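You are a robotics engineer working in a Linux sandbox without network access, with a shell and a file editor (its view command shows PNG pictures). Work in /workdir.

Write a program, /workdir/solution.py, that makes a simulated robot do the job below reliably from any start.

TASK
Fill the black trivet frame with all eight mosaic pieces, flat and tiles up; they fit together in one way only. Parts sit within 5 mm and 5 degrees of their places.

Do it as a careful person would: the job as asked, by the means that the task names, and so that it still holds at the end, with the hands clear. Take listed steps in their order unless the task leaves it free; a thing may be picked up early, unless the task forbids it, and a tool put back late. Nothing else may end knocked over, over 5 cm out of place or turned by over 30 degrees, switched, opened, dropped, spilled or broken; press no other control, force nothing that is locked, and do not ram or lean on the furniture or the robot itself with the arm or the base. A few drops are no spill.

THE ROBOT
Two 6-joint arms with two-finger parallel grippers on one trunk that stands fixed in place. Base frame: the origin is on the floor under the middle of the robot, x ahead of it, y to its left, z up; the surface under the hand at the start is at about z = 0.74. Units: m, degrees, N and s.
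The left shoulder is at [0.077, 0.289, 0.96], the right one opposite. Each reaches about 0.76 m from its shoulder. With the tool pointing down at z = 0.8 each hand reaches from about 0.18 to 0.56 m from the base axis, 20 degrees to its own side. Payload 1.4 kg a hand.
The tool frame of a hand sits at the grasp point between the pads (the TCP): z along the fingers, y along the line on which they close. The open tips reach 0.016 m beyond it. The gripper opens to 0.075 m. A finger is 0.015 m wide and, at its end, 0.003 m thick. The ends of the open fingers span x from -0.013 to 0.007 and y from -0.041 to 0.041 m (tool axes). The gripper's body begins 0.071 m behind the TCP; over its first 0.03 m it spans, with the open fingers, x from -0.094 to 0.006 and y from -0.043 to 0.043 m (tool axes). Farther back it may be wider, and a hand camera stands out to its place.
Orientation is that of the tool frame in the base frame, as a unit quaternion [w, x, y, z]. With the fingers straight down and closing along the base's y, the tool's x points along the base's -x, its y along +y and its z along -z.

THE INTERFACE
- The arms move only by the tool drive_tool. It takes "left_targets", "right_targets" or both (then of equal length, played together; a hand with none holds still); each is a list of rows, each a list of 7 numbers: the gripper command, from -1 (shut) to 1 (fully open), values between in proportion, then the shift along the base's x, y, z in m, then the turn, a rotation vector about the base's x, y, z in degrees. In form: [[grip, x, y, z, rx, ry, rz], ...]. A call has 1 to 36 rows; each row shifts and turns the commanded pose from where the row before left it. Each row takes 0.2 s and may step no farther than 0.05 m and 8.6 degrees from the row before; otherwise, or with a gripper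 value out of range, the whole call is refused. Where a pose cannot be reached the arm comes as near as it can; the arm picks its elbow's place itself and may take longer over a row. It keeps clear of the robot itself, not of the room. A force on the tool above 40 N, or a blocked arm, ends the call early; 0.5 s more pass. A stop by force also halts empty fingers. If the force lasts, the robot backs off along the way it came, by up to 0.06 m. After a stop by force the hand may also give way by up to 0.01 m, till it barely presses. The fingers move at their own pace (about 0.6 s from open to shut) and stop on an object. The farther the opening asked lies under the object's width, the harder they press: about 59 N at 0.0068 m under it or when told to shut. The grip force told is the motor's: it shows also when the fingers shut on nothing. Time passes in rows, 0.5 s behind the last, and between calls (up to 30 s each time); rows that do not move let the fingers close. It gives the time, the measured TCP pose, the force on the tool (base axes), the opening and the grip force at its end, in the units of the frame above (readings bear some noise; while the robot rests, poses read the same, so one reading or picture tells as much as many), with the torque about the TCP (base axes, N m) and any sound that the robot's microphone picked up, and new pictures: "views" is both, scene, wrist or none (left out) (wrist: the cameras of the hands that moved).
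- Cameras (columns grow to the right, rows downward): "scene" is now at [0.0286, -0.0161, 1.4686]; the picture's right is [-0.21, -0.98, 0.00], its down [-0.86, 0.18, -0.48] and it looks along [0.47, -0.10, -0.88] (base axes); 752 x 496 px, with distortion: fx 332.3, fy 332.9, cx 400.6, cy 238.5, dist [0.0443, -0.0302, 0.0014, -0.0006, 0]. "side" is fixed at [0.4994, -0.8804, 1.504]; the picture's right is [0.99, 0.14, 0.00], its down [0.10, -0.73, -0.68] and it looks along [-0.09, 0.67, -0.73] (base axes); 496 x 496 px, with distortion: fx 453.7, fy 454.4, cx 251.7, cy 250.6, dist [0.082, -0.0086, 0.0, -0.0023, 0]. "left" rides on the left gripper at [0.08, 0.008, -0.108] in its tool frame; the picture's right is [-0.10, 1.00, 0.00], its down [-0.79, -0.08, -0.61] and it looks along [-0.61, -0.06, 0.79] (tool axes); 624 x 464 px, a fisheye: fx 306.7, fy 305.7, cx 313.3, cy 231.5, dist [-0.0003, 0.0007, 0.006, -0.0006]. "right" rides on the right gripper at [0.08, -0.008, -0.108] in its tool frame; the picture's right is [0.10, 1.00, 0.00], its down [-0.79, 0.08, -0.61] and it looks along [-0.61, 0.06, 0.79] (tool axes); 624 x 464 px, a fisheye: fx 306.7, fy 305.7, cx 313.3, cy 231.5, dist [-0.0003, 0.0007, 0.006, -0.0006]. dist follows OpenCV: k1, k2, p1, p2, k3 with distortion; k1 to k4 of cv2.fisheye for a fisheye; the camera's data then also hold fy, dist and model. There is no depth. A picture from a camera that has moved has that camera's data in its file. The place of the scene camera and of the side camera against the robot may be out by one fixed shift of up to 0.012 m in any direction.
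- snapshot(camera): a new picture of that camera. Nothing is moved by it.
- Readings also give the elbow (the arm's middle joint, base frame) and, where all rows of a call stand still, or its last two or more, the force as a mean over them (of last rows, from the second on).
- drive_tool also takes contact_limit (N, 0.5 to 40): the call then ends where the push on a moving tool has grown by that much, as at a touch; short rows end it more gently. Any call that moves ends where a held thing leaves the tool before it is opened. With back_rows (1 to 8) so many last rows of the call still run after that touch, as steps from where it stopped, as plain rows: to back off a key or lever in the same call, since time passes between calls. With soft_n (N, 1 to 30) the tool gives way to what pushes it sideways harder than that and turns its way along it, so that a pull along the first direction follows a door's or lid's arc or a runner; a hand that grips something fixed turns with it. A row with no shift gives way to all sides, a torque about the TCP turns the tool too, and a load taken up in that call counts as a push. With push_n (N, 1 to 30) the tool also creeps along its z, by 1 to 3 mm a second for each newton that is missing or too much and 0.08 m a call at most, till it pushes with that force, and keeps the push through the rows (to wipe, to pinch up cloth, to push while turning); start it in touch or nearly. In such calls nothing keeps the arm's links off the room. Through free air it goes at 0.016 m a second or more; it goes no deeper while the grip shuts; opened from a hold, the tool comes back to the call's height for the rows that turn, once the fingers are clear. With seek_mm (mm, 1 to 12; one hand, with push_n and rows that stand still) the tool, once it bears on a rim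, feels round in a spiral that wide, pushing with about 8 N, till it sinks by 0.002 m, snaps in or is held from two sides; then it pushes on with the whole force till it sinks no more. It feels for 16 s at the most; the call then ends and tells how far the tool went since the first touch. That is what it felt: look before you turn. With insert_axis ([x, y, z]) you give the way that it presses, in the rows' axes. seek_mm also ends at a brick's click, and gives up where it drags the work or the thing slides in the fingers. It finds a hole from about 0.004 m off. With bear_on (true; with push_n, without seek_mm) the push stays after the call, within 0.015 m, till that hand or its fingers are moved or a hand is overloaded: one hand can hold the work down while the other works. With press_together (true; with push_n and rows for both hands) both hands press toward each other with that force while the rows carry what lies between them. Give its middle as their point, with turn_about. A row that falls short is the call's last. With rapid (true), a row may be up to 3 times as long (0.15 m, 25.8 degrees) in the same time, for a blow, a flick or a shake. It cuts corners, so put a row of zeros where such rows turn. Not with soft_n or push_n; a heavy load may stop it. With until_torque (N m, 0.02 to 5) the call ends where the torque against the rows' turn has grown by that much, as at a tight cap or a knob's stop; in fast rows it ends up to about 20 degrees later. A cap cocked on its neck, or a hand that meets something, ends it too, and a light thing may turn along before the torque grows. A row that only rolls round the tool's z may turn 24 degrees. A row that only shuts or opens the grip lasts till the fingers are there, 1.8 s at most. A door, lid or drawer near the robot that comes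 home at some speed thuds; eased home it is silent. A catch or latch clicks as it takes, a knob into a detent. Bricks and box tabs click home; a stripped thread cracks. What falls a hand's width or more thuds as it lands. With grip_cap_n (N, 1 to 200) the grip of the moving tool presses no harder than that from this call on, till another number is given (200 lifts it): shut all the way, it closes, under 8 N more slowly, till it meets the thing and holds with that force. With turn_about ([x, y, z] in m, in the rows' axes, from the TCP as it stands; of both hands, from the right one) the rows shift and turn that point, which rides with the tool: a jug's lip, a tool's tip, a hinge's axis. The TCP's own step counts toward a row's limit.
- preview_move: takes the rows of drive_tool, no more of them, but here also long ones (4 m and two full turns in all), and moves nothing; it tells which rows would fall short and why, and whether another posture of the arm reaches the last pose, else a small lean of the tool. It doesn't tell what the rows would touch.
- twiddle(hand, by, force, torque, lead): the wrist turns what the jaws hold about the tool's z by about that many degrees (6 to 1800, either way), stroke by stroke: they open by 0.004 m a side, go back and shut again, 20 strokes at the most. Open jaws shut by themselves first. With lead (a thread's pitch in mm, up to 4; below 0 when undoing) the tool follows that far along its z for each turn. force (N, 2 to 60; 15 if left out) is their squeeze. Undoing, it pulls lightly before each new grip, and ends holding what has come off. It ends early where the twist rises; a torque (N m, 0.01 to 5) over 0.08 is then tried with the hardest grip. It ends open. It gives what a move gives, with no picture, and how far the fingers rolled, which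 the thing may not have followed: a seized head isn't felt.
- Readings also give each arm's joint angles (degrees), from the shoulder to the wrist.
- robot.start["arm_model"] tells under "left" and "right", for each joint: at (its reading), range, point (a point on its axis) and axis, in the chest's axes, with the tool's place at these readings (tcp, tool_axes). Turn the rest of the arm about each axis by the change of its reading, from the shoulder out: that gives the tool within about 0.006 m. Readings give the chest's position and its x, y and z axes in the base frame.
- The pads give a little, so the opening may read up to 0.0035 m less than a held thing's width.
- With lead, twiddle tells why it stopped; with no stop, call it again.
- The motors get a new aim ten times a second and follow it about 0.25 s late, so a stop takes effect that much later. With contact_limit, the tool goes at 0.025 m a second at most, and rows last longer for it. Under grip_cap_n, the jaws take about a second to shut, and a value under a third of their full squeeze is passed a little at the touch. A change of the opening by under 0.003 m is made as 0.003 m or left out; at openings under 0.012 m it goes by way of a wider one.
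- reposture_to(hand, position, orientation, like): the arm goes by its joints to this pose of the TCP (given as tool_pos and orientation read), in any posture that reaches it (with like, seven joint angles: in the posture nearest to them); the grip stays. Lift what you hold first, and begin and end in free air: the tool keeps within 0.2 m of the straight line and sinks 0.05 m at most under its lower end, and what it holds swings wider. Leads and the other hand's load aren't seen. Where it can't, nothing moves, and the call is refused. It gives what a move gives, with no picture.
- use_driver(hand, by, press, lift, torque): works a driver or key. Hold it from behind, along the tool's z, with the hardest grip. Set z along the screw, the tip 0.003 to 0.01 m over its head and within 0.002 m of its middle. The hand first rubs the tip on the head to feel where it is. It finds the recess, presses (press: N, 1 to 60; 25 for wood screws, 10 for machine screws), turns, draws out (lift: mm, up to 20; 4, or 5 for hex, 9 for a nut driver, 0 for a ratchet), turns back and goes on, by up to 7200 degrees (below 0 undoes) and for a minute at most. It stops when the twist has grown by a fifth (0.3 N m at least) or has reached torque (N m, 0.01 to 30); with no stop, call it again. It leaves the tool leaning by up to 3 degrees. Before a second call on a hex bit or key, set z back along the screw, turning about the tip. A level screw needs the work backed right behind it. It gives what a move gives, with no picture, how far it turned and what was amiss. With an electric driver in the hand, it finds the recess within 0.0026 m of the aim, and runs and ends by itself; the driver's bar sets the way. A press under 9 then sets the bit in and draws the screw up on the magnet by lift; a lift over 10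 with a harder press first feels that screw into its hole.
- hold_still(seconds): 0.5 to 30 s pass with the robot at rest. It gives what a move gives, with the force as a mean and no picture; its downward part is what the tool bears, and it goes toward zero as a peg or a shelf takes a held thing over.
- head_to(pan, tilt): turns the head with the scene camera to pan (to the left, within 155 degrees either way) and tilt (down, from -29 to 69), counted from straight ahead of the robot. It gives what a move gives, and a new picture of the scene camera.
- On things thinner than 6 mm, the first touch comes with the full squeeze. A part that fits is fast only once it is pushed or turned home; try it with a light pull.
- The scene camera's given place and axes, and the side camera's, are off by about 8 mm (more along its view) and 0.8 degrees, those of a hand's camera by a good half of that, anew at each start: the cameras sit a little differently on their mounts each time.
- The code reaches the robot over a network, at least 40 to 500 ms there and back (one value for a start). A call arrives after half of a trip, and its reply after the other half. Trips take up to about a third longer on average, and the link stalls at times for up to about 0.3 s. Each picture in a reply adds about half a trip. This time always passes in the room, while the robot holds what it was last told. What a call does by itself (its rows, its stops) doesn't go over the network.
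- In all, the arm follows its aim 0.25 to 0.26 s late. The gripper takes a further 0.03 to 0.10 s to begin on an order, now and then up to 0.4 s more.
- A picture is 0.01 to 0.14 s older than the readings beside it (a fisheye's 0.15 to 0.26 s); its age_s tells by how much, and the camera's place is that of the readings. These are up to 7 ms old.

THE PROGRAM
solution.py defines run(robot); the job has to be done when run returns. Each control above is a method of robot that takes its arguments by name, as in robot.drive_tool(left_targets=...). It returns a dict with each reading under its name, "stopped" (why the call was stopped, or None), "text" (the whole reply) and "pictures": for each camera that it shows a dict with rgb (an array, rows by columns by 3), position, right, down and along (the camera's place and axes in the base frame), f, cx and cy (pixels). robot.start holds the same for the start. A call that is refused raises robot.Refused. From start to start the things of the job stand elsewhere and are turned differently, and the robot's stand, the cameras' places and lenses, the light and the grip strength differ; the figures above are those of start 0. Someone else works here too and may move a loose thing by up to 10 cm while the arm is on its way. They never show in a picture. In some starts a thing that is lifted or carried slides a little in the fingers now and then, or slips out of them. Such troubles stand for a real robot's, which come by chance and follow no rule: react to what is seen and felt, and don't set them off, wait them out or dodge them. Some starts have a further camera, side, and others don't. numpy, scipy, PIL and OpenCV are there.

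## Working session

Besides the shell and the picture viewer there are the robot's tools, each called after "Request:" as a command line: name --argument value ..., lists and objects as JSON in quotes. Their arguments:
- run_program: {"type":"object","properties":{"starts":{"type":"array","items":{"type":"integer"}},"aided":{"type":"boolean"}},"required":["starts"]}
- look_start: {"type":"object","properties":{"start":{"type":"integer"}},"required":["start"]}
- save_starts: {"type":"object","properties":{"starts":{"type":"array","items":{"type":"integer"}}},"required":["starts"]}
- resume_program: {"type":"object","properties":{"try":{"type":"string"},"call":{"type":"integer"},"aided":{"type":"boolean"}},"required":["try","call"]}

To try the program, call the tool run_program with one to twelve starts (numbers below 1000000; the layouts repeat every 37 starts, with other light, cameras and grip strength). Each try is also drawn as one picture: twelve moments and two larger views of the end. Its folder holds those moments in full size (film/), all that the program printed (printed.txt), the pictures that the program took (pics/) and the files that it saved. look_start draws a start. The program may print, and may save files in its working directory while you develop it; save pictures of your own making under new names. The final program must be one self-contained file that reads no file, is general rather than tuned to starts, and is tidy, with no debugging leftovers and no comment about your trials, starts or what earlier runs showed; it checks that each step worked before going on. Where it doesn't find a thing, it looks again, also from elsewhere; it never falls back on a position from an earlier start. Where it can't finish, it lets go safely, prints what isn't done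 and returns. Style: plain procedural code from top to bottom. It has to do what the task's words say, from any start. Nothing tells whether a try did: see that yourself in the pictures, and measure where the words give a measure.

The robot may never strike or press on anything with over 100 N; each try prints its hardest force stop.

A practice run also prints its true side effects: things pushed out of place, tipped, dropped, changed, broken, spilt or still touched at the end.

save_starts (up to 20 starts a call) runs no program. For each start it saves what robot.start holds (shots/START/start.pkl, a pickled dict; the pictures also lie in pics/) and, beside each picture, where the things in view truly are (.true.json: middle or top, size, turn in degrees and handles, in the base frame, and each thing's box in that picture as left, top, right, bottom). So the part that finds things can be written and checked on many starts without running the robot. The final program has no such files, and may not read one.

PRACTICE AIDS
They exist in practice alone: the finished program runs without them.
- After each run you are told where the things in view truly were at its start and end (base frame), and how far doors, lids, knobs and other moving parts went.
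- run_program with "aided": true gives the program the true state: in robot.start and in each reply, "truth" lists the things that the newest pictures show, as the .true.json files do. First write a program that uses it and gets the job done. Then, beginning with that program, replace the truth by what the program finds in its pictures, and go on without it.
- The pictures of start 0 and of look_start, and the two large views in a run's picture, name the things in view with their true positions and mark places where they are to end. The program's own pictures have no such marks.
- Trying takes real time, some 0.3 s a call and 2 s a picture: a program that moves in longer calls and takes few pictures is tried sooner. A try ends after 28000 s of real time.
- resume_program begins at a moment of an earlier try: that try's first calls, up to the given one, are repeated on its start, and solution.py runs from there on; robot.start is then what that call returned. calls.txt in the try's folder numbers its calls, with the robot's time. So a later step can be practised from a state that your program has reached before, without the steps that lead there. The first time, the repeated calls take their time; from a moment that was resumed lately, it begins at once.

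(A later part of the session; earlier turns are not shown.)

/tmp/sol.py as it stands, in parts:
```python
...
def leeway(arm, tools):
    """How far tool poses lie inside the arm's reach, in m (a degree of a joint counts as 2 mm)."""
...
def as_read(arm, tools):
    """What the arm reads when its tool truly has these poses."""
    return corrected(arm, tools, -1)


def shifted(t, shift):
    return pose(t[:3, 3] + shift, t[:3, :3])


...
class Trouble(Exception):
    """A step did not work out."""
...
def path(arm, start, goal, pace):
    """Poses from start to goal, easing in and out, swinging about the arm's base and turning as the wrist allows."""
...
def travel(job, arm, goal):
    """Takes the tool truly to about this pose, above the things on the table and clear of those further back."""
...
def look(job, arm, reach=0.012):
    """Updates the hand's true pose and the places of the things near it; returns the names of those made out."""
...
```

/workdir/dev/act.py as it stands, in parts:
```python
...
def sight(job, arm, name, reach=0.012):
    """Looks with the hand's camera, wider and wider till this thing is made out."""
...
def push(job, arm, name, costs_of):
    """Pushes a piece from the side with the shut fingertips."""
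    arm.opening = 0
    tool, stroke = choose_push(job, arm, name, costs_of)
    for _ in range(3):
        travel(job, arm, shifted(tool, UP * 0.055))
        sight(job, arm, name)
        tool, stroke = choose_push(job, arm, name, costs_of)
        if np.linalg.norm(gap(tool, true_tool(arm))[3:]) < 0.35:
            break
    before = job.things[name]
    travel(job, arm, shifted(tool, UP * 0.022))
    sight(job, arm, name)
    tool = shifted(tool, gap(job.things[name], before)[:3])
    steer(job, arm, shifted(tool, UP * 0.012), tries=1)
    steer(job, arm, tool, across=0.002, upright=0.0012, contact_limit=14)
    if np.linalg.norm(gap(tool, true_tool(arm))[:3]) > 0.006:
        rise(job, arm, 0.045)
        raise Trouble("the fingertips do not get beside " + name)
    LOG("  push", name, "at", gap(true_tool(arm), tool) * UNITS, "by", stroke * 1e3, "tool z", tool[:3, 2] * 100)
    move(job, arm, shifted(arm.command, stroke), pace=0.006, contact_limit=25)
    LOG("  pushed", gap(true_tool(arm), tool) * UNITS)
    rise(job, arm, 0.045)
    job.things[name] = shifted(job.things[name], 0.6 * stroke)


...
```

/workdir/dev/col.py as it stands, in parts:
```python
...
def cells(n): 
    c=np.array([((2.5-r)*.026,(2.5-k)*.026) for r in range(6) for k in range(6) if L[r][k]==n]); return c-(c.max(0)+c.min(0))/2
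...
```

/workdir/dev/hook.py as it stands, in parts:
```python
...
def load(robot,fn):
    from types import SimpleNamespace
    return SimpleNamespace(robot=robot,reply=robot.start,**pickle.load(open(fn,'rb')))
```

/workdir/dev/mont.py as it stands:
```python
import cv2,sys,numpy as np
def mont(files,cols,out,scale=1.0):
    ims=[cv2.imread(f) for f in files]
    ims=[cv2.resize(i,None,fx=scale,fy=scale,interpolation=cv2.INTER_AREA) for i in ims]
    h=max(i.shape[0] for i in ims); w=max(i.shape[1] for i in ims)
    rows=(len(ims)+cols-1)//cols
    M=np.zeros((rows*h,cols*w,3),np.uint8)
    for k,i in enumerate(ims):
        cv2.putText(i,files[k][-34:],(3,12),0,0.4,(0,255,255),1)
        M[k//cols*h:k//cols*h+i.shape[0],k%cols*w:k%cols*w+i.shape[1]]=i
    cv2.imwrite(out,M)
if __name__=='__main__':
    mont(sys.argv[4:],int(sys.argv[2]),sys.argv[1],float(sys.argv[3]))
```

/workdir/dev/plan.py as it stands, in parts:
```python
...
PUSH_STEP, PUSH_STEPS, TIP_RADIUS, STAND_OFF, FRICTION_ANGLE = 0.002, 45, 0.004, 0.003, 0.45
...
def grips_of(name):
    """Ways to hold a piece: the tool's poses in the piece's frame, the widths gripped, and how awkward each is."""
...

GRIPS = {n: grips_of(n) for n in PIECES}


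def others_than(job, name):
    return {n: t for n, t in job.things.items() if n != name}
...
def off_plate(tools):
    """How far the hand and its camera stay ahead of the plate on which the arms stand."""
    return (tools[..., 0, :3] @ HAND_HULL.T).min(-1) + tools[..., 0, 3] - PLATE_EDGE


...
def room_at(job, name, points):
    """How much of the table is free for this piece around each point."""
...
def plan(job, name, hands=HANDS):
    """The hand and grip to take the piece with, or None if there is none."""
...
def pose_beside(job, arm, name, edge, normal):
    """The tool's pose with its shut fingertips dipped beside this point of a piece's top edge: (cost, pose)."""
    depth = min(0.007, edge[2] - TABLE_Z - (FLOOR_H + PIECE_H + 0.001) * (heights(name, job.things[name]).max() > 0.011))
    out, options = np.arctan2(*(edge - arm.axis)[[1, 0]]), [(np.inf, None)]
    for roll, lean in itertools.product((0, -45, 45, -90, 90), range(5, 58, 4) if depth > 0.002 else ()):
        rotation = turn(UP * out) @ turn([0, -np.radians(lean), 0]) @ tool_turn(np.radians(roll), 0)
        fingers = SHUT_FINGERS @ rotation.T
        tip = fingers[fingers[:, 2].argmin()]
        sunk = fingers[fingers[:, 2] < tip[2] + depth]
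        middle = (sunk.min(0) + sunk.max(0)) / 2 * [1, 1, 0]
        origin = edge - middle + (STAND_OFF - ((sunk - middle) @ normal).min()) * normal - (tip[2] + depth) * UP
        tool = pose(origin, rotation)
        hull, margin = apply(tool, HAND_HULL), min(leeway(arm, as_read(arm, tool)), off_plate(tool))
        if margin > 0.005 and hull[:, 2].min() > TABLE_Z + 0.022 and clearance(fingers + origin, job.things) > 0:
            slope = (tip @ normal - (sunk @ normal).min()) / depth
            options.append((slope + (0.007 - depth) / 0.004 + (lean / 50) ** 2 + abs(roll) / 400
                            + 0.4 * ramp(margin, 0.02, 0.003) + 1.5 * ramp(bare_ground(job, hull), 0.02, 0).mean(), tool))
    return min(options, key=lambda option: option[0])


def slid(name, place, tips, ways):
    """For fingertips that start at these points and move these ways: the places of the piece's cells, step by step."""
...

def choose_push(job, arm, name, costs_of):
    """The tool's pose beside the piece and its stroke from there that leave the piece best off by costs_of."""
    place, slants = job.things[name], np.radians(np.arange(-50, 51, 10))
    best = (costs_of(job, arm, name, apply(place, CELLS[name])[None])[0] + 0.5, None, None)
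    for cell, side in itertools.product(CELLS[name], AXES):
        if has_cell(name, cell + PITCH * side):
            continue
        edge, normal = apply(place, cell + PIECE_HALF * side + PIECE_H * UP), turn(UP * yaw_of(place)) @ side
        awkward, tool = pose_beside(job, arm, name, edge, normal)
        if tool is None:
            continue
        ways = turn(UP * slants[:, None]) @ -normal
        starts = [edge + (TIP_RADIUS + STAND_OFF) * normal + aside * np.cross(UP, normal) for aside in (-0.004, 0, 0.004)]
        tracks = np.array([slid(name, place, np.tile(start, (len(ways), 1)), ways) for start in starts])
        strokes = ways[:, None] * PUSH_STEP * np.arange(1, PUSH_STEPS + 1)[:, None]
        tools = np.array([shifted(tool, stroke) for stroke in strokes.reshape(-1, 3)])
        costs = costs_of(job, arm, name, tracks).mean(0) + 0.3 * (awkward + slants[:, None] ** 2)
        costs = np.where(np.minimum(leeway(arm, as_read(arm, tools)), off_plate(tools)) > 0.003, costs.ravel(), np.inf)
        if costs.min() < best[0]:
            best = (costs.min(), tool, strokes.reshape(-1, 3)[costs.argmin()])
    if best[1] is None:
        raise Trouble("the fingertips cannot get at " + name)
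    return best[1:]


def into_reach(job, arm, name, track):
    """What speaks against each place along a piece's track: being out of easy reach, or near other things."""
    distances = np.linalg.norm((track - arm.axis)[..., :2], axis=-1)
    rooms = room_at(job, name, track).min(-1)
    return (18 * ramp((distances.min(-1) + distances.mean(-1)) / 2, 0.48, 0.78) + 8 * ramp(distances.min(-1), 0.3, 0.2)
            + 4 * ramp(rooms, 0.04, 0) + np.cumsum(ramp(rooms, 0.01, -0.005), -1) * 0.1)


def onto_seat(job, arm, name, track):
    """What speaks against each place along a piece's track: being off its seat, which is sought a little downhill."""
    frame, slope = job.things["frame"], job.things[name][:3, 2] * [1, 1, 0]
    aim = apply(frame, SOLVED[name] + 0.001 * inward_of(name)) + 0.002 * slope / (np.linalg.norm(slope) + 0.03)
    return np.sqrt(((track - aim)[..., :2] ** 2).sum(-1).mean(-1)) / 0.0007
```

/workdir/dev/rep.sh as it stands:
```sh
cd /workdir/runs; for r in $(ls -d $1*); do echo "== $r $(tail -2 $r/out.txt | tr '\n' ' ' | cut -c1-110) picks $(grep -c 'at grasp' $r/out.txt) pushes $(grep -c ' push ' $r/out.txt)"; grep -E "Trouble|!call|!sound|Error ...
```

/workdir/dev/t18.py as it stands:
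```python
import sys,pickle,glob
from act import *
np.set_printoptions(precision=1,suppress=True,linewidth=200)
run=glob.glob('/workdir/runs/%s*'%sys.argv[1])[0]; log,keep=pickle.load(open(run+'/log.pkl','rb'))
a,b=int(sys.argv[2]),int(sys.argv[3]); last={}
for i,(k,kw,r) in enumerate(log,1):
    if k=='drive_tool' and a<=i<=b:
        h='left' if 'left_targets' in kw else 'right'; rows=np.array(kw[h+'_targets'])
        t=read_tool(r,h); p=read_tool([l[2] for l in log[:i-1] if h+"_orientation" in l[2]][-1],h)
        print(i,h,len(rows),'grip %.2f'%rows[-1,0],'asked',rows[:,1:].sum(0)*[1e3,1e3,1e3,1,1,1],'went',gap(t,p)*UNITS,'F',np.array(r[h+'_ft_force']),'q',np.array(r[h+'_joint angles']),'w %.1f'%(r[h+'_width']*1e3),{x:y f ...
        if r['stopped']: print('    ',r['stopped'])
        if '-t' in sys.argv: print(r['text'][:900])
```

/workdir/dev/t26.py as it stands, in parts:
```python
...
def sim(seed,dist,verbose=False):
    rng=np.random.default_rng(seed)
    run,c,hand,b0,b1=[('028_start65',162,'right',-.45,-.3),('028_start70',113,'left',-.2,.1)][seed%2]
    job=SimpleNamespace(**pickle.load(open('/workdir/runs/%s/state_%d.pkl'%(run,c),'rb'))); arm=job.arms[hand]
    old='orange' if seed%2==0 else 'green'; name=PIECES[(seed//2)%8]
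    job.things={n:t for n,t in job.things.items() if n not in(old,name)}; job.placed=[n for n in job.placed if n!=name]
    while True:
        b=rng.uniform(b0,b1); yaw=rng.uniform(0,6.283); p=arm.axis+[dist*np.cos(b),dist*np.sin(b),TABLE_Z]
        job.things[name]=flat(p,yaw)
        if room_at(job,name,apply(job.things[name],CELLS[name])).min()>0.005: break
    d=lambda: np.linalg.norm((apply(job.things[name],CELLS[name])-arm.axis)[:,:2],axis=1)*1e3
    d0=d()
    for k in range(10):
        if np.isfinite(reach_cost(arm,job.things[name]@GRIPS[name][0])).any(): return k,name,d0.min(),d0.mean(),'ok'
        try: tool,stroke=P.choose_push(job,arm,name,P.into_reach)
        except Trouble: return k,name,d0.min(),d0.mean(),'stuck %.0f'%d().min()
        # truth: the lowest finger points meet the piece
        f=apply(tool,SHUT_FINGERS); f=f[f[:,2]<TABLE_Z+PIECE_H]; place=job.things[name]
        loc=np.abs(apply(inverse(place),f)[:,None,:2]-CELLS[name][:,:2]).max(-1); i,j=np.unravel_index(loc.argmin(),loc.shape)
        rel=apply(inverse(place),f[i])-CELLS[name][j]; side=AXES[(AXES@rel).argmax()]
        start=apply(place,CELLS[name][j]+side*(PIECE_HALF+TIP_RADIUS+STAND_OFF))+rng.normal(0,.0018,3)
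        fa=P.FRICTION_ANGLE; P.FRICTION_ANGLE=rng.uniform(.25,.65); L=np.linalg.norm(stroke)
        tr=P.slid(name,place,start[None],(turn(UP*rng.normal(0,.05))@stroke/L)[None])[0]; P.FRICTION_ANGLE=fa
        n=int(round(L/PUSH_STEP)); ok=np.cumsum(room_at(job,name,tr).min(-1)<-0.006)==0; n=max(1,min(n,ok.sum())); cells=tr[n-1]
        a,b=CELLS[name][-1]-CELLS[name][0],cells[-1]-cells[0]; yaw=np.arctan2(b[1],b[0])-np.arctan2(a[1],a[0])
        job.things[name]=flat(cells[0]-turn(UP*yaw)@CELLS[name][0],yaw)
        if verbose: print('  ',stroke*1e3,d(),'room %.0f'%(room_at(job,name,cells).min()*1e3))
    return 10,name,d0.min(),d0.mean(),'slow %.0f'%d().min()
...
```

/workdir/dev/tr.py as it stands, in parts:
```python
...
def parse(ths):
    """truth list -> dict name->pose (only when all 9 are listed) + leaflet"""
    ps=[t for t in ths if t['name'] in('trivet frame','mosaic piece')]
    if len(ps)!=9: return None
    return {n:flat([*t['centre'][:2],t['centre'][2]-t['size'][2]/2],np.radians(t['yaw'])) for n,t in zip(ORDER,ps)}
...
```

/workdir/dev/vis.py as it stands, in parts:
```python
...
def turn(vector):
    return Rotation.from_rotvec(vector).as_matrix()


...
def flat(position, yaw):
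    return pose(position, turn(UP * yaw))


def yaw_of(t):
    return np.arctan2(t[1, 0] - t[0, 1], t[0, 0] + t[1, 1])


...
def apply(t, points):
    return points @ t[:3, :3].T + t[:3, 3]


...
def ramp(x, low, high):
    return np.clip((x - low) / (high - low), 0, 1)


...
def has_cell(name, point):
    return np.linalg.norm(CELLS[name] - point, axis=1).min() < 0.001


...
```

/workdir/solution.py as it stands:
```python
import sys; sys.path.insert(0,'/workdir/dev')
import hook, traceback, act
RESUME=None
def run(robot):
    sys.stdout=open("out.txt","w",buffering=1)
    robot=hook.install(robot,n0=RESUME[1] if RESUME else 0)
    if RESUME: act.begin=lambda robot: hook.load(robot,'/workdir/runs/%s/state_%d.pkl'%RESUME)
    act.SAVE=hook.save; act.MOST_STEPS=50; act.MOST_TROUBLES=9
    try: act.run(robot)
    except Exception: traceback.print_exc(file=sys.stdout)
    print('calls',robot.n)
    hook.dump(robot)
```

```bash
cd /workdir/dev && sleep 45; cat /tmp/o1.txt; python - <<'E'
p='/workdir/dev/plan.py'; s=open(p).read()
a=s.index('def choose_push'); b=s.index('def onto_seat')
s=s[:a]+'''def choose_push(job, arm, name, costs_of):
    """The tool's pose beside the piece and its stroke from there that leave the piece best off by costs_of."""
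    place, slants = job.things[name], np.radians(np.arange(-50, 51, 10))
    present, best = costs_of(job, arm, name, apply(place, CELLS[name])[None])[0], (0.05, None, None)
    for index, side in FACES[name]:
        edge = apply(place, CELLS[name][index] + PIECE_HALF * side + PIECE_H * UP)
        normal = turn(UP * yaw_of(place)) @ side
        awkward, tool = pose_beside(job, arm, name, edge, normal)
        if tool is None:
            continue
        ways, aside = turn(UP * slants[:, None]) @ -normal, 0.004 * np.cross(UP, normal)
        starts = [edge + (TIP_RADIUS + STAND_OFF) * normal + k * aside for k in (-1, 0, 1)]
        tracks = np.array([slid(name, place, np.tile(start, (len(ways), 1)), ways) for start in starts])
        strokes = (ways[:, None] * PUSH_STEP * np.arange(1, PUSH_STEPS + 1)[:, None]).reshape(-1, 3)
        tools = np.array([shifted(tool, stroke) for stroke in strokes])
        gains = (present - costs_of(job, arm, name, tracks).mean(0)) / (1 + 0.1 * (awkward + slants[:, None] ** 2))
        gains = gains.ravel() * (np.minimum(leeway(arm, as_read(arm, tools)), off_plate(tools)) > 0.003)
        if gains.max() > best[0]:
            best = (gains.max(), tool, strokes[gains.argmax()])
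    if best[1] is None:
        raise Trouble("the fingertips cannot get at " + name)
    return best[1:]


def into_reach(job, arm, name, track):
    """What speaks against each place along a piece's track: being far off, hard to hook, or near other things."""
    plane = np.array([1, 1j, 0])
    cells, (indices, sides) = (track - arm.axis) @ plane, map(np.array, zip(*FACES[name]))
    normals = (cells[..., 1:2] - cells[..., :1]) / ((CELLS[name][1] - CELLS[name][0]) @ plane) * (sides @ plane)
    edges = cells[..., indices] + PIECE_HALF * normals
    hook = (np.abs(edges) + 0.08 * (1 - np.cos(np.angle(normals / edges)))).min(-1)
    far, nearest = np.abs(cells).mean(-1), np.abs(cells).min(-1)
    rooms = room_at(job, name, track).min(-1)
    crushed = ramp(rooms - np.minimum(rooms[..., :1], 0.008), 0, -0.012)
    return (18 * ramp((far + nearest) / 2, 0.48, 0.78) + 8 * ramp(hook, 0.71, 0.8) + 8 * ramp(nearest, 0.3, 0.2)
            + (0.5 + 3 * ramp(far, 0.68, 0.6)) * ramp(rooms, 0.04, 0) + 0.15 * np.cumsum(crushed, -1))


'''+s[b:]
s=s.replace('''GRIPS = {n: grips_of(n) for n in PIECES}
''','''GRIPS = {n: grips_of(n) for n in PIECES}
FACES = {n: [(i, side) for i, cell in enumerate(CELLS[n]) for side in AXES if not has_cell(n, cell + PITCH * side)]
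         for n in PIECES}
''')
open(p,'w').write(s)
E
export OMP_NUM_THREADS=1; python t26.py 32 0.68 0.735 > /tmp/o1.txt 2>&1 &  python t26.py 32 0.715 0.70 0.725 > /tmp/o2.txt 2>&1; wait; cat /tmp/o1.txt /tmp/o2.txt
```

```text
0.68 ok 32/32 pushes [1, 1, 1, 1, 0, 1, 1, 1, 0, 1, 0, 0, 1, 1, 1, 1, 1, 1, 1, 1, 0, 1, 1, 1, 0, 0, 0, 1, 1, 1, 1, 1] 10s
    []
0.735 ok 8/32 pushes [2, 2, 2, 2, 2, 6, 4, 2] 62s
    ['0 red 10 700 slow 700', '2 yellow 10 717 slow 718', '3 yellow 10 721 slow 718', '5 orange 10 714 slow 720', '6 blue 10 706 slow 709', '7 blue 10 718 slow 717', '9 teal 10 711 slow 713', '10 green 6 709 stuck 709', '11 green 10 703 slow 698', '12 grey 10 720 slow 708', '13 grey 10 718 slow 718', '14 white 0 711 stuck 711', '15 white 10 714 slow 711', '17 red 10 698 slow 701', '18 yellow 0 725 stuck 725', '19 yellow 10 718 slow 719', '21 orange 10 712 slow 718', '23 blue 10 708 slow 715', '24 teal 10 710 slow 710', '25 teal 10 711 slow 715', '26 green 10 710 slow 703', '27 green 10 704 slow 705', '28 grey 1 713 stuck 715', '30 white 10 722 slow 715']
0.68 ok 32/32 pushes [1, 1, 1, 1, 0, 1, 1, 1, 0, 1, 0, 0, 1, 1, 1, 1, 1, 1, 1, 1, 0, 1, 1, 1, 0, 0, 0, 1, 1, 1, 1, 1] 9s
    []
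0.735 ok 18/32 pushes [3, 3, 3, 3, 3, 2, 5, 6, 5, 2, 2, 2, 6, 4, 7, 5, 3, 4] 37s
    ['2 yellow 2 717 stuck 721', '3 yellow 1 721 stuck 715', '6 blue 1 706 stuck 711', '9 teal 10 711 slow 694', '10 green 1 709 stuck 723', '12 grey 3 720 stuck 710', '15 white 1 714 stuck 711', '17 red 5 698 stuck 710', '18 yellow 2 725 stuck 731', '19 yellow 1 718 stuck 736', '24 teal 10 710 slow 583', '26 green 1 710 stuck 719', '28 grey 2 713 stuck 714', '30 white 1 722 stuck 721']
0.715 ok 32/32 pushes [1, 2, 2, 1, 1, 4, 2, 2, 1, 3, 8, 2, 3, 1, 2, 2, 1, 1, 2, 5, 1, 3, 2, 3, 2, 1, 3, 3, 2, 1, 3, 1] 24s
    []
0.7 ok 32/32 pushes [1, 2, 1, 1, 1, 2, 1, 1, 2, 1, 2, 1, 2, 1, 2, 2, 1, 1, 1, 1, 1, 1, 1, 1, 1, 1, 2, 2, 1, 1, 2, 1] 17s
    []
0.725 ok 28/32 pushes [1, 1, 6, 3, 2, 2, 2, 2, 3, 6, 2, 4, 2, 3, 2, 1, 1, 1, 2, 3, 3, 6, 1, 5, 3, 2, 2, 2] 26s
    ['6 blue 1 696 stuck 701', '18 yellow 2 715 stuck 721', '19 yellow 3 718 stuck 713', '30 white 1 712 stuck 711']
```

```bash
cd /workdir/dev && python - <<'E'
s=open('t26.py').read()
s=s.replace("""    d=lambda:""","""    if dist<0:
        pass
    d=lambda:""")
s=s.replace("""    job.things={n:t for n,t""","""    if dist==28: job=SimpleNamespace(**pickle.load(open('/workdir/runs/028_start65/state_162.pkl','rb'))); arm=job.arms['right']; name=old='orange'; arm.error=rng.normal(0,1,6)*[0,0,.004,.03,.03,.035]
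    job.things={n:t for n,t""")
s=s.replace("""        job.things[name]=flat(p,yaw)
""","""        job.things[name]=flat(p,yaw) if dist<1 else flat(np.array([.752,-.545,TABLE_Z])+rng.normal(0,.005,3)*[1,1,0],np.radians(-147+rng.normal(0,2)))
        if dist>1: break
""").replace("    if dist<0:\n        pass\n","")
open('t26.py','w').write(s)
E
export OMP_NUM_THREADS=1; python t26.py 40 28; python - <<'E'
import sys; sys.path.insert(0,'/workdir/dev')
import pickle,numpy as np,glob
np.set_printoptions(precision=1,suppress=True,linewidth=200)
from act import *
# estimated (as read) minus true position of first-picked pieces is not needed; show arm errors
E=[]
for f in sorted(glob.glob('/workdir/runs/02[5-8]*/')):
    fs=sorted(glob.glob(f+'state_*.pkl'),key=lambda s:int(s.split('_')[-1][:-4]))
    st=pickle.load(open(fs[-1],'rb')); E.append(st['arms']['right'].error*UNITS)
E=np.array(E); print(E.mean(0),E.std(0),np.abs(E).max(0))
E
```

```text
28.0 ok 38/40 pushes [7, 5, 4, 2, 5, 5, 4, 5, 7, 4, 4, 3, 5, 7, 5, 4, 6, 4, 5, 5, 5, 4, 4, 4, 6, 6, 5, 5, 5, 4, 4, 7, 4, 5, 4, 4, 4, 5] 66s
    ['11 orange 1 704 stuck 709', '31 orange 1 705 stuck 710']
[ 0.   0.  -0.9 -0.8  0.2 -0.1] [0.  0.  2.1 1.5 2.5 2.4] [0.  0.  8.1 4.6 5.1 5.1]
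```

```bash
cd /workdir/dev && python - <<'E'
p='/workdir/dev/plan.py'; s=open(p).read()
s=s.replace("""    for index, side in FACES[name]:
        edge = apply(place, CELLS[name][index] + PIECE_HALF * side + PIECE_H * UP)
""","""    for (index, side), along in itertools.product(FACES[name], (0, -0.005, 0.005)):
        edge = apply(place, CELLS[name][index] + PIECE_HALF * side + along * np.cross(UP, side) + PIECE_H * UP)
""")
s=s.replace("(1 + 0.1 * (awkward + slants[:, None] ** 2))","(1 + 0.1 * (awkward + 150 * abs(along) + slants[:, None] ** 2))")
s=s.replace("if margin > 0.005 and hull","if margin > 0.0035 and hull")
open(p,'w').write(s)
E
export OMP_NUM_THREADS=1; python t26.py 40 28 > /tmp/o1.txt 2>&1 &  python t26.py 32 0.735 0.725 > /tmp/o2.txt 2>&1; wait; cat /tmp/o1.txt /tmp/o2.txt
```

```text
28.0 ok 40/40 pushes [4, 5, 4, 3, 4, 4, 2, 5, 7, 4, 4, 4, 3, 2, 4, 2, 4, 5, 4, 5, 2, 4, 4, 4, 2, 5, 4, 5, 5, 5, 5, 5, 2, 5, 5, 2, 2, 5, 4, 5] 163s
    []
0.735 ok 24/32 pushes [3, 3, 4, 2, 4, 3, 4, 3, 3, 2, 3, 3, 2, 2, 4, 4, 8, 6, 7, 5, 3, 3, 6, 2] 112s
    ['0 red 2 700 stuck 726', '2 yellow 2 717 stuck 741', '3 yellow 10 721 slow 594', '6 blue 1 706 stuck 711', '7 blue 2 718 stuck 732', '9 teal 10 711 slow 642', '10 green 2 709 stuck 722', '18 yellow 2 725 stuck 731']
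0.725 ok 31/32 pushes [1, 1, 4, 2, 2, 1, 2, 2, 2, 2, 5, 2, 3, 3, 2, 2, 1, 1, 4, 1, 2, 2, 4, 4, 1, 4, 3, 5, 3, 4, 2] 76s
    ['18 yellow 2 715 stuck 729']
```

```bash
cd /workdir/dev && export OMP_NUM_THREADS=1; python - <<'E'
from t26 import *
for s in (3,9,0,7): print(sim(s,.735,True))
E
```

```text
   [-18.5  18.3   0. ] [724.3 748.5 715.2] room 12
   [-11.2  -4.2   0. ] [719.2 745.  716.9] room 15
   [-9.2 13.1  0. ] [720.7 745.5 713.1] room 15
   [ -8.6 -28.7   0. ] [719.8 745.4 715.7] room 8
   [-6.9 12.2  0. ] [721.2 745.7 712.7] room 12
   [-9.9 -1.7  0. ] [718.6 744.  713.5] room 9
   [-5.5 10.7  0. ] [720.6 744.4 710.3] room 15
   [-21.9  79.    0. ] [725.7 707.6 707.4] room 32
   [ 3.8 89.9  0. ] [700.  699.  674.1] room 52
   [-87.6 -20.6   0. ] [619.7 615.8 594. ] room 93
(10, 'yellow', np.float64(720.963749276275), np.float64(730.4118395731476), 'slow 594')
   [-23.9  26.9   0. ] [725.3 726.7 700.7 754.8 728.9] room 4
   [-4.9 17.3  0. ] [718.7 725.  699.9 757.  732.1] room 3
   [-3.1 11.6  0. ] [718.6 724.9 699.9 757.1 732.2] room 3
   [-3.1 11.6  0. ] [717.2 724.6 699.9 757.5 732.9] room 2
   [-11.8  -7.5   0. ] [717.2 724.6 699.9 757.4 732.9] room 2
   [-11.8  -7.5   0. ] [718.1 724.3 699.2 756.3 731.3] room 3
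   [ -1.3 -15.9   0. ] [712.8 721.  696.5 754.3 730. ] room 2
   [-2.  11.8  0. ] [709.1 720.5 697.4 755.5 732.6] room 7
   [-3.6 89.9  0. ] [681.3 704.9 694.6 739.4 728.7] room 15
   [-44.1  78.5   0. ] [642.1 667.7 663.5 698.2 693.3] room 53
(10, 'teal', np.float64(711.0217344660439), np.float64(733.3474186695223), 'slow 642')
   [-35.  -82.9   0. ] [720.4 732.5 745.4 743.6 767.1] room 111
   [ -4.3 -17.5   0. ] [726.1 732.4 739.6 751.4 776.8] room 112
(2, 'red', np.float64(700.0339605847925), np.float64(721.4240172966703), 'stuck 726')
   [-1.6 86.   0. ] [761.1 743.2 725.9 745.6] room -5
   [  5.1 -23.5   0. ] [755.7 743.5 732.  755.6] room -4
(2, 'blue', np.float64(717.7295926268504), np.float64(727.7571475793911), 'stuck 732')
```

```bash
cd /workdir/dev && python - <<'E'
p='/workdir/dev/act.py'; s=open(p).read()
s=s.replace("""    travel(job, arm, shifted(tool, UP * 0.022))
    sight(job, arm, name)
""","""    travel(job, arm, shifted(tool, UP * 0.022))
    look(job, arm)
""")
open(p,'w').write(s)
E
```

```text
(no output)
```

Request:
run_program --starts '[65,70,102,139,176,107]' --aided true

```text
start 65: the program ran to its end; ended at 774 s after 412 calls; force stops 0; side effects: none; picture: runs/029_start65/film.png
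truly, at the start (base frame, m): trivet frame middle [0.417, -0.308, 0.747], turned -82.0 degrees; mosaic piece middle [0.57, -0.411, 0.748], turned -90.0 degrees; mosaic piece middle [0.686, 0.049, 0.748], turned -121.0 degrees; mosaic piece middle [0.475, -0.646, 0.748], turned 178.0 degrees; mosaic piece middle [0.381, -0.116, 0.748], turned 145.0 degrees; mosaic piece middle [0.572, -0.283, 0.748], turned -17.0 degrees; mosaic piece middle [0.464, 0.165, 0.748], turned 140.0 degrees; mosaic piece middle [0.752, -0.545, 0.748], turned -147.0 degrees; mosaic piece middle [0.519, -0.071, 0.748], turned -15.0 degrees
truly, at the end (base frame, m): trivet frame middle [0.417, -0.308, 0.747], turned -82.0 degrees; mosaic piece middle [0.439, -0.28, 0.756], turned 8.0 degrees; mosaic piece middle [0.366, -0.329, 0.756], turned 7.0 degrees; mosaic piece middle [0.372, -0.262, 0.756], turned 6.0 degrees; mosaic piece middle [0.434, -0.345, 0.756], turned 7.0 degrees; mosaic piece middle [0.472, -0.34, 0.756], turned 7.0 degrees; mosaic piece middle [0.382, -0.352, 0.756], turned 8.0 degrees; mosaic piece middle [0.402, -0.298, 0.756], turned 7.0 degrees; mosaic piece middle [0.45, -0.265, 0.756], turned 7.0 degrees
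truly, parts that move: gift carton back top flap turns from 90 (shut) to 0 (open) degrees: 0 at the start, 0 to 0 on the way, 0 at the end; gift carton right top flap turns from 90 (shut) to 0 (open) degrees: -0 at the start, -0 to -0 on the way, -0 at the end; gift carton left top flap turns from 90 (shut) to 0 (open) degrees: 0 at the start, 0 to 0 on the way, 0 at the end; gift carton front top flap turns from 90 (shut) to 0 (open) degrees: 0 at the start, 0 to 0 on the way, 0 at the end; gift carton left wall turns from 90 (shut) to 0 (open) degrees: 2 at the start, 2 to 2 on the way, 2 at the end

start 70: the program ran to its end; ended at 622 s after 334 calls; force stops 0; side effects: none; picture: runs/029_start70/film.png
truly, at the start (base frame, m): trivet frame middle [0.596, -0.083, 0.747], turned 173.0 degrees; mosaic piece middle [0.424, -0.184, 0.748], turned 167.0 degrees; mosaic piece middle [0.56, 0.231, 0.748], turned 131.0 degrees; mosaic piece middle [0.472, -0.442, 0.748], turned 108.0 degrees; mosaic piece middle [0.439, 0.081, 0.748], turned -170.0 degrees; mosaic piece middle [0.602, -0.416, 0.748], turned 40.0 degrees; mosaic piece middle [0.741, 0.225, 0.748], turned -48.0 degrees; mosaic piece middle [0.557, -0.266, 0.748], turned 85.0 degrees; mosaic piece middle [0.411, -0.085, 0.748], turned -63.0 degrees
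truly, at the end (base frame, m): trivet frame middle [0.596, -0.083, 0.747], turned 173.0 degrees; mosaic piece middle [0.575, -0.054, 0.756], turned 82.0 degrees; mosaic piece middle [0.603, -0.137, 0.756], turned 83.0 degrees; mosaic piece middle [0.542, -0.114, 0.756], turned 83.0 degrees; mosaic piece middle [0.637, -0.077, 0.756], turned 82.0 degrees; mosaic piece middle [0.642, -0.037, 0.756], turned 82.0 degrees; mosaic piece middle [0.63, -0.128, 0.756], turned 83.0 degrees; mosaic piece middle [0.583, -0.094, 0.756], turned 82.0 degrees; mosaic piece middle [0.564, -0.039, 0.756], turned 83.0 degrees
truly, parts that move: gift carton back top flap turns from 90 (shut) to 0 (open) degrees: 0 at the start, 0 to 0 on the way, 0 at the end; gift carton back wall turns from 90 (shut) to 0 (open) degrees: 178 at the start, 178 to 178 on the way, 178 at the end; gift carton right top flap turns from 90 (shut) to 0 (open) degrees: -0 at the start, -0 to -0 on the way, -0 at the end; gift carton right wall turns from 90 (shut) to 0 (open) degrees: 2 at the start, 2 to 2 on the way, 2 at the end; gift carton front top flap turns from 90 (shut) to 0 (open) degrees: 0 at the start, 0 to 0 on the way, 0 at the end; gift carton left top flap turns from 90 (shut) to 0 (open) degrees: 0 at the start, 0 to 0 on the way, 0 at the end

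start 102: the program ran to its end; ended at 587 s after 326 calls; force stops 0; side effects: none; picture: runs/029_start102/film.png
truly, at the start (base frame, m): trivet frame middle [0.417, -0.308, 0.747], turned -82.0 degrees; mosaic piece middle [0.57, -0.411, 0.748], turned -90.0 degrees; mosaic piece middle [0.686, 0.049, 0.748], turned -121.0 degrees; mosaic piece middle [0.475, -0.646, 0.748], turned 178.0 degrees; mosaic piece middle [0.381, -0.116, 0.748], turned 145.0 degrees; mosaic piece middle [0.572, -0.283, 0.748], turned -17.0 degrees; mosaic piece middle [0.464, 0.165, 0.748], turned 140.0 degrees; mosaic piece middle [0.752, -0.545, 0.748], turned -147.0 degrees; mosaic piece middle [0.519, -0.071, 0.748], turned -15.0 degrees
truly, at the end (base frame, m): trivet frame middle [0.417, -0.308, 0.747], turned -82.0 degrees; mosaic piece middle [0.438, -0.28, 0.756], turned 7.0 degrees; mosaic piece middle [0.366, -0.329, 0.756], turned 8.0 degrees; mosaic piece middle [0.371, -0.263, 0.756], turned 8.0 degrees; mosaic piece middle [0.433, -0.345, 0.756], turned 7.0 degrees; mosaic piece middle [0.472, -0.34, 0.756], turned 7.0 degrees; mosaic piece middle [0.382, -0.352, 0.756], turned 7.0 degrees; mosaic piece middle [0.402, -0.298, 0.756], turned 7.0 degrees; mosaic piece middle [0.45, -0.265, 0.756], turned 7.0 degrees
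truly, parts that move: gift carton back top flap turns from 90 (shut) to 0 (open) degrees: 0 at the start, 0 to 0 on the way, 0 at the end; gift carton right top flap turns from 90 (shut) to 0 (open) degrees: -0 at the start, -0 to -0 on the way, -0 at the end; gift carton left top flap turns from 90 (shut) to 0 (open) degrees: 0 at the start, 0 to 0 on the way, 0 at the end; gift carton front top flap turns from 90 (shut) to 0 (open) degrees: 0 at the start, 0 to 0 on the way, 0 at the end; gift carton left wall turns from 90 (shut) to 0 (open) degrees: 2 at the start, 2 to 2 on the way, 2 at the end

start 139: the program ran to its end; ended at 816 s after 415 calls; force stops 0; side effects: none; picture: runs/029_start139/film.png
truly, at the start (base frame, m): trivet frame middle [0.417, -0.308, 0.747], turned -82.0 degrees; mosaic piece middle [0.57, -0.411, 0.748], turned -90.0 degrees; mosaic piece middle [0.686, 0.049, 0.748], turned -121.0 degrees; mosaic piece middle [0.475, -0.646, 0.748], turned 178.0 degrees; mosaic piece middle [0.381, -0.116, 0.748], turned 145.0 degrees; mosaic piece middle [0.572, -0.283, 0.748], turned -17.0 degrees; mosaic piece middle [0.464, 0.165, 0.748], turned 140.0 degrees; mosaic piece middle [0.752, -0.545, 0.748], turned -147.0 degrees; mosaic piece middle [0.519, -0.071, 0.748], turned -15.0 degrees
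truly, at the end (base frame, m): trivet frame middle [0.417, -0.308, 0.747], turned -82.0 degrees; mosaic piece middle [0.438, -0.279, 0.756], turned 8.0 degrees; mosaic piece middle [0.366, -0.329, 0.756], turned 8.0 degrees; mosaic piece middle [0.372, -0.263, 0.756], turned 8.0 degrees; mosaic piece middle [0.434, -0.345, 0.756], turned 8.0 degrees; mosaic piece middle [0.472, -0.34, 0.756], turned 7.0 degrees; mosaic piece middle [0.382, -0.352, 0.756], turned 8.0 degrees; mosaic piece middle [0.402, -0.298, 0.756], turned 8.0 degrees; mosaic piece middle [0.45, -0.264, 0.756], turned 7.0 degrees
truly, parts that move: gift carton right top flap turns from 90 (shut) to 0 (open) degrees: -0 at the start, -0 to -0 on the way, -0 at the end; gift carton back top flap turns from 90 (shut) to 0 (open) degrees: 0 at the start, 0 to 0 on the way, 0 at the end; gift carton left top flap turns from 90 (shut) to 0 (open) degrees: 0 at the start, 0 to 0 on the way, 0 at the end; gift carton front top flap turns from 90 (shut) to 0 (open) degrees: 0 at the start, 0 to 0 on the way, 0 at the end; gift carton left wall turns from 90 (shut) to 0 (open) degrees: 2 at the start, 2 to 2 on the way, 2 at the end

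start 176: the program ran to its end; ended at 726 s after 375 calls; force stops 0; side effects: none; picture: runs/029_start176/film.png
truly, at the start (base frame, m): trivet frame middle [0.417, -0.308, 0.747], turned -82.0 degrees; mosaic piece middle [0.57, -0.411, 0.748], turned -90.0 degrees; mosaic piece middle [0.686, 0.049, 0.748], turned -121.0 degrees; mosaic piece middle [0.475, -0.646, 0.748], turned 178.0 degrees; mosaic piece middle [0.381, -0.116, 0.748], turned 145.0 degrees; mosaic piece middle [0.572, -0.283, 0.748], turned -17.0 degrees; mosaic piece middle [0.464, 0.165, 0.748], turned 140.0 degrees; mosaic piece middle [0.752, -0.545, 0.748], turned -147.0 degrees; mosaic piece middle [0.519, -0.071, 0.748], turned -15.0 degrees
truly, at the end (base frame, m): trivet frame middle [0.417, -0.308, 0.747], turned -82.0 degrees; mosaic piece middle [0.438, -0.28, 0.756], turned 7.0 degrees; mosaic piece middle [0.366, -0.328, 0.756], turned 8.0 degrees; mosaic piece middle [0.372, -0.262, 0.756], turned 8.0 degrees; mosaic piece middle [0.433, -0.344, 0.756], turned 7.0 degrees; mosaic piece middle [0.472, -0.34, 0.756], turned 7.0 degrees; mosaic piece middle [0.383, -0.351, 0.756], turned 8.0 degrees; mosaic piece middle [0.402, -0.297, 0.756], turned 7.0 degrees; mosaic piece middle [0.451, -0.265, 0.756], turned 7.0 degrees
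truly, parts that move: gift carton back top flap turns from 90 (shut) to 0 (open) degrees: 0 at the start, 0 to 0 on the way, 0 at the end; gift carton right top flap turns from 90 (shut) to 0 (open) degrees: -0 at the start, -0 to -0 on the way, -0 at the end; gift carton left top flap turns from 90 (shut) to 0 (open) degrees: 0 at the start, 0 to 0 on the way, 0 at the end; gift carton front top flap turns from 90 (shut) to 0 (open) degrees: 0 at the start, 0 to 0 on the way, 0 at the end; gift carton left wall turns from 90 (shut) to 0 (open) degrees: 2 at the start, 2 to 2 on the way, 2 at the end

start 107: the program ran to its end; ended at 609 s after 351 calls; force stops 0; side effects: none; picture: runs/029_start107/film.png
truly, at the start (base frame, m): trivet frame middle [0.596, -0.083, 0.747], turned 173.0 degrees; mosaic piece middle [0.424, -0.184, 0.748], turned 167.0 degrees; mosaic piece middle [0.56, 0.231, 0.748], turned 131.0 degrees; mosaic piece middle [0.472, -0.442, 0.748], turned 108.0 degrees; mosaic piece middle [0.439, 0.081, 0.748], turned -170.0 degrees; mosaic piece middle [0.602, -0.416, 0.748], turned 40.0 degrees; mosaic piece middle [0.741, 0.225, 0.748], turned -48.0 degrees; mosaic piece middle [0.557, -0.266, 0.748], turned 85.0 degrees; mosaic piece middle [0.411, -0.085, 0.748], turned -63.0 degrees
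truly, at the end (base frame, m): trivet frame middle [0.596, -0.083, 0.747], turned 173.0 degrees; mosaic piece middle [0.575, -0.052, 0.756], turned 82.0 degrees; mosaic piece middle [0.602, -0.137, 0.756], turned 83.0 degrees; mosaic piece middle [0.54, -0.115, 0.756], turned 81.0 degrees; mosaic piece middle [0.637, -0.076, 0.756], turned 82.0 degrees; mosaic piece middle [0.642, -0.036, 0.756], turned 82.0 degrees; mosaic piece middle [0.629, -0.127, 0.756], turned 83.0 degrees; mosaic piece middle [0.583, -0.092, 0.756], turned 82.0 degrees; mosaic piece middle [0.562, -0.038, 0.756], turned 83.0 degrees
truly, parts that move: gift carton back top flap turns from 90 (shut) to 0 (open) degrees: 0 at the start, 0 to 0 on the way, 0 at the end; gift carton back wall turns from 90 (shut) to 0 (open) degrees: 178 at the start, 178 to 178 on the way, 178 at the end; gift carton right top flap turns from 90 (shut) to 0 (open) degrees: -0 at the start, -0 to -0 on the way, -0 at the end; gift carton right wall turns from 90 (shut) to 0 (open) degrees: 2 at the start, 2 to 2 on the way, 2 at the end
```

```bash
cd /workdir; bash dev/rep.sh 029 8; python dev/build.py /tmp/sol.py; python - <<'E'
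import ast,re
src=open('/tmp/sol.py').read(); t=ast.parse(src)
names=[n.id for n in ast.walk(t) if isinstance(n,ast.Name) and isinstance(n.ctx,ast.Load)]
for node in t.body:
    if isinstance(node,(ast.FunctionDef,ast.ClassDef)) and node.name not in names: print('unused def',node.name)
    if isinstance(node,ast.Assign):
        for n in ast.walk(node):
            if isinstance(n,ast.Name) and isinstance(n.ctx,ast.Store) and n.id not in names: print('unused const',n.id)
    if isinstance(node,ast.FunctionDef):
        st={n.id for n in ast.walk(node) if isinstance(n,ast.Name) and isinstance(n.ctx,ast.Store)}|{a.arg for a in node.args.args}
        ld={n.id for n in ast.walk(node) if isinstance(n,ast.Name) and isinstance(n.ctx,ast.Load)}
        if st-ld-{'_'}: print(node.name,'unused local',st-ld-{'_'})
        tops={x.name for x in t.body if isinstance(x,ast.FunctionDef)}
        if st&tops: print(node.name,'shadows',st&tops)
attrs=[n.attr for n in ast.walk(t) if isinstance(n,ast.Attribute) and isinstance(n.ctx,ast.Load)]
for n in ast.walk(t):
    if isinstance(n,ast.Call) and getattr(n.func,'id','')=='SimpleNamespace':
        print('unread',[k.arg for k in n.keywords if k.arg not in attrs])
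E
```

```text
== 029_start102 Done: all eight pieces lie in the frame. calls 326  picks 11 pushes 3
== 029_start107 Done: all eight pieces lie in the frame. calls 351  picks 11 pushes 1
== 029_start139 Done: all eight pieces lie in the frame. calls 415  picks 11 pushes 4
Trouble: the fingertips do not get beside orange
Trouble: the fingertips do not get beside orange
Trouble: the fingertips do not get beside orange
== 029_start176 Done: all eight pieces lie in the frame. calls 375  picks 12 pushes 5
Trouble: green is no longer where it was
== 029_start65 Done: all eight pieces lie in the frame. calls 412  picks 13 pushes 5
Trouble: green slipped out of the fingers
Trouble: lost sight of frame
Trouble: green is no longer where it was
== 029_start70 Done: all eight pieces lie in the frame. calls 334  picks 11 pushes 1
1545 lines; long: [466, 705, 744, 896, 898, 956, 978, 992, 1033, 1069]
unused def tilt_of
nudged shadows {'step'}
match shadows {'step'}
piece_edges shadows {'outward'}
frame_edges shadows {'outward'}
covered shadows {'enter'}
linearise shadows {'outward'}
edge_step shadows {'step'}
fit shadows {'outward', 'step'}
fit_mount shadows {'outward'}
in_rows shadows {'step'}
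onto_seat unused local {'arm'}
enter unused local {'attempt'}
unused def run
unread ['calibrated']
unread []
unread []
```

```bash
cd /workdir && grep -n -B4 -A2 "do not get beside" runs/029_start139/out.txt | cut -c1-170; grep -n -B12 -A14 "lost sight of frame" runs/029_start65/out.txt | cut -c1-190
```

```text
112-[108] look yellow 31/1.00 orange 60/1.00
113-[111] look orange 60/0.98
114-[113] look orange 33/1.00
115-   !call 115 drive_tool stopped in row 4 (right hand): the force on the tool changed by as much as was asked; the commanded pose now l []
116:Trouble: the fingertips do not get beside orange
117---- saved at call 116 clock 234.7 placed 3
118-[119] look yellow 33/0.98 orange 60/0.99
--
139---- saved at call 159 clock 343.1 placed 3
140-[162] look yellow 29/0.97 orange 60/1.00
141-[165] look orange 60/1.00
142-[167] look orange 43/0.97
143:Trouble: the fingertips do not get beside orange
144---- saved at call 173 clock 378.3 placed 3
145-[176] look yellow 29/1.00 orange 60/1.00
146-[179] look orange 60/0.99
147-[181] look orange 44/0.94
148:Trouble: the fingertips do not get beside orange
149---- saved at call 187 clock 412.8 placed 3
150-[190] look yellow 30/0.99 orange 60/1.00
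85-[83] held green 38/0.91 [ 0.2  0.  -0.2  0.2  0.3  0.2]
86-[83] look frame 49/0.75 white 40/0.95 yellow 36/0.87 grey 31/0.91
87-[83]   enter 0 free -2.6 of 3.2 off [-6.4  0.9 41.   1.5 -0.7  1.6] levels [40.8 41.6 41.  40.4 40. ]
88-[85] held green 38/0.90 [ 0.1  0.  -0.1 -0.   0.1  0. ]
89-[85] look frame 44/0.67 white 45/0.94 yellow 36/0.89 grey 27/0.90
90-[85]   enter 1 free 3.2 of 3.1 off [-0.9 -0.2 29.7  0.5  0.3  0.1] levels [29.4 29.9 29.7 29.4 29.5]
91-[87] held green 38/0.90 [ 0.  -0.  -0.1  0.1  0.1  0. ]
92-[87] look yellow 36/0.89 grey 24/0.86
93-[88] held green 38/0.90 [-0.1  0.   0.1 -0.  -0.1  0. ]
94-[88] look yellow 36/0.88 grey 23/0.89
95-[89] held green 38/0.91 [ 0.   0.  -0.   0.1 -0.   0. ]
96-[89] look yellow 36/0.90 grey 24/0.86
97:Trouble: lost sight of frame
98---- saved at call 89 clock 179.0 placed 1
99-[91] held green 38/0.86 [ 0.2 -0.3 -0.4  0.4 -0.3 -0.1]
100-[91] look frame 22/0.95 white 0/0.00 yellow 36/0.82 blue 27/0.73
101-[94]   set down [0.3 0.3 0.3 0.3 0.3]
102-[97] look frame 23/0.90 white 0/0.00 yellow 36/0.86 blue 27/0.79 green 60/0.89
103---- saved at call 97 clock 193.3 placed 1
104-[99] survey frame 0.93 [ 41.2 -30.2] 7
105-[99] survey red 0.90 [51.6 -6. ] -18
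106-[99] survey yellow 0.82 [ 56.8 -40.6] -92
107-[99] survey orange 0.76 [ 75.2 -53.9] -148
108-[99] survey blue 0.89 [ 47.1 -64.5] 180
109-[99] survey teal 0.90 [ 37.6 -10.8] 144
110-[99] survey green 0.90 [ 41.4 -53.5] 60
111-[99] survey grey 0.90 [ 57.  -27.8] -18
```

```bash
cd /workdir && python dev/mont.py /tmp/m.jpg 2 0.9 runs/029_start65/dbg/0085.jpg runs/029_start65/dbg/0087.jpg; cd dev; python t18.py 029_start139 114 116 | cut -c1-220; python t18.py 029_start139 168 173 | cut -c1-220
```

```text
114 right 4 grip -1.00 asked [ -0.9  -3.7 -10.5   0.1  -0.1  -0.1] went [ -0.9  -4.5 -11.5   0.2  -0.1  -0.2] F [ 0.8 -0.1  1. ] q [-22.   84.3   0.   34.3   8.6  89.3  92.2] w 0.0 {}
115 right 4 grip -1.00 asked [  0.   0. -12.   0.   0.  -0.] went [ 1.8  0.1 -6.5 -0.1 -0.4  0.2] F [-8.6  3.2  3.2] q [-22.   85.8   0.   33.1   7.8  89.3  92.3] w 0.0 {'contact_limit': 14}
     stopped in row 4 (right hand): the force on the tool changed by as much as was asked; the commanded pose now lies on the row's line, as far along as the tool got
116 right 8 grip -1.00 asked [ 0. -0. 45.  0.  0. -0.] went [-0.8  0.5 39.2  0.   0.3 -0.1] F [ 2.5 -0.6 -3.4] q [-22.   80.    0.   35.7  11.3  89.3  92.3] w 0.0 {}
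168 right 3 grip -1.00 asked [-0.9 -3.5 -9.6  0.  -0.1 -0.2] went [-1.5 -3.8 -7.6  0.  -0.4 -0.2] F [0.4 0.  1.8] q [-20.3  86.1   0.   30.6   9.7  89.3  92.3] w 0.0 {}
169 right 4 grip -1.00 asked [  0.   0. -12.  -0.  -0.  -0.] went [  2.   -0.4 -10.7  -0.2  -0.4   0.1] F [-3.6  1.8  2.9] q [-20.2  88.7   0.   28.    9.2  89.3  92.3] w 0.0 {'contact_limit': 14}
170 right 2 grip -1.00 asked [-2.6  1.7 -3.   0.2  0.5  0.3] went [-0.3  1.3  0.   0.2 -0.3  0.3] F [-2.   0.   1.9] q [-20.3  88.2   0.   29.4   8.   88.8  92.3] w 0.0 {'contact_limit': 14}
171 right 2 grip -1.00 asked [-0.4  0.8  0.  -0.   0.   0. ] went [ 0.2  0.5  0.  -0.1 -0.5  0.1] F [ 6.9 -2.4 -0.2] q [-20.2  87.7   0.   30.8   6.6  88.8  92.4] w 0.0 {'contact_limit': 14}
172 right 2 grip -1.00 asked [ 0.   0.4 -0.   0.1  0.  -0. ] went [0. 0. 0. 0. 0. 0.] F [ 6.3 -2.2  0. ] q [-20.2  87.7   0.   30.8   6.6  88.8  92.4] w 0.0 {'contact_limit': 14}
173 right 8 grip -1.00 asked [-0.  0. 45.  0. -0.  0.] went [-3.8  3.2 35.4  0.6  1.6  0.1] F [ 8.6 -2.2 -2.2] q [-20.1  81.    0.   34.9  10.9  88.9  92.4] w 0.0 {}
```

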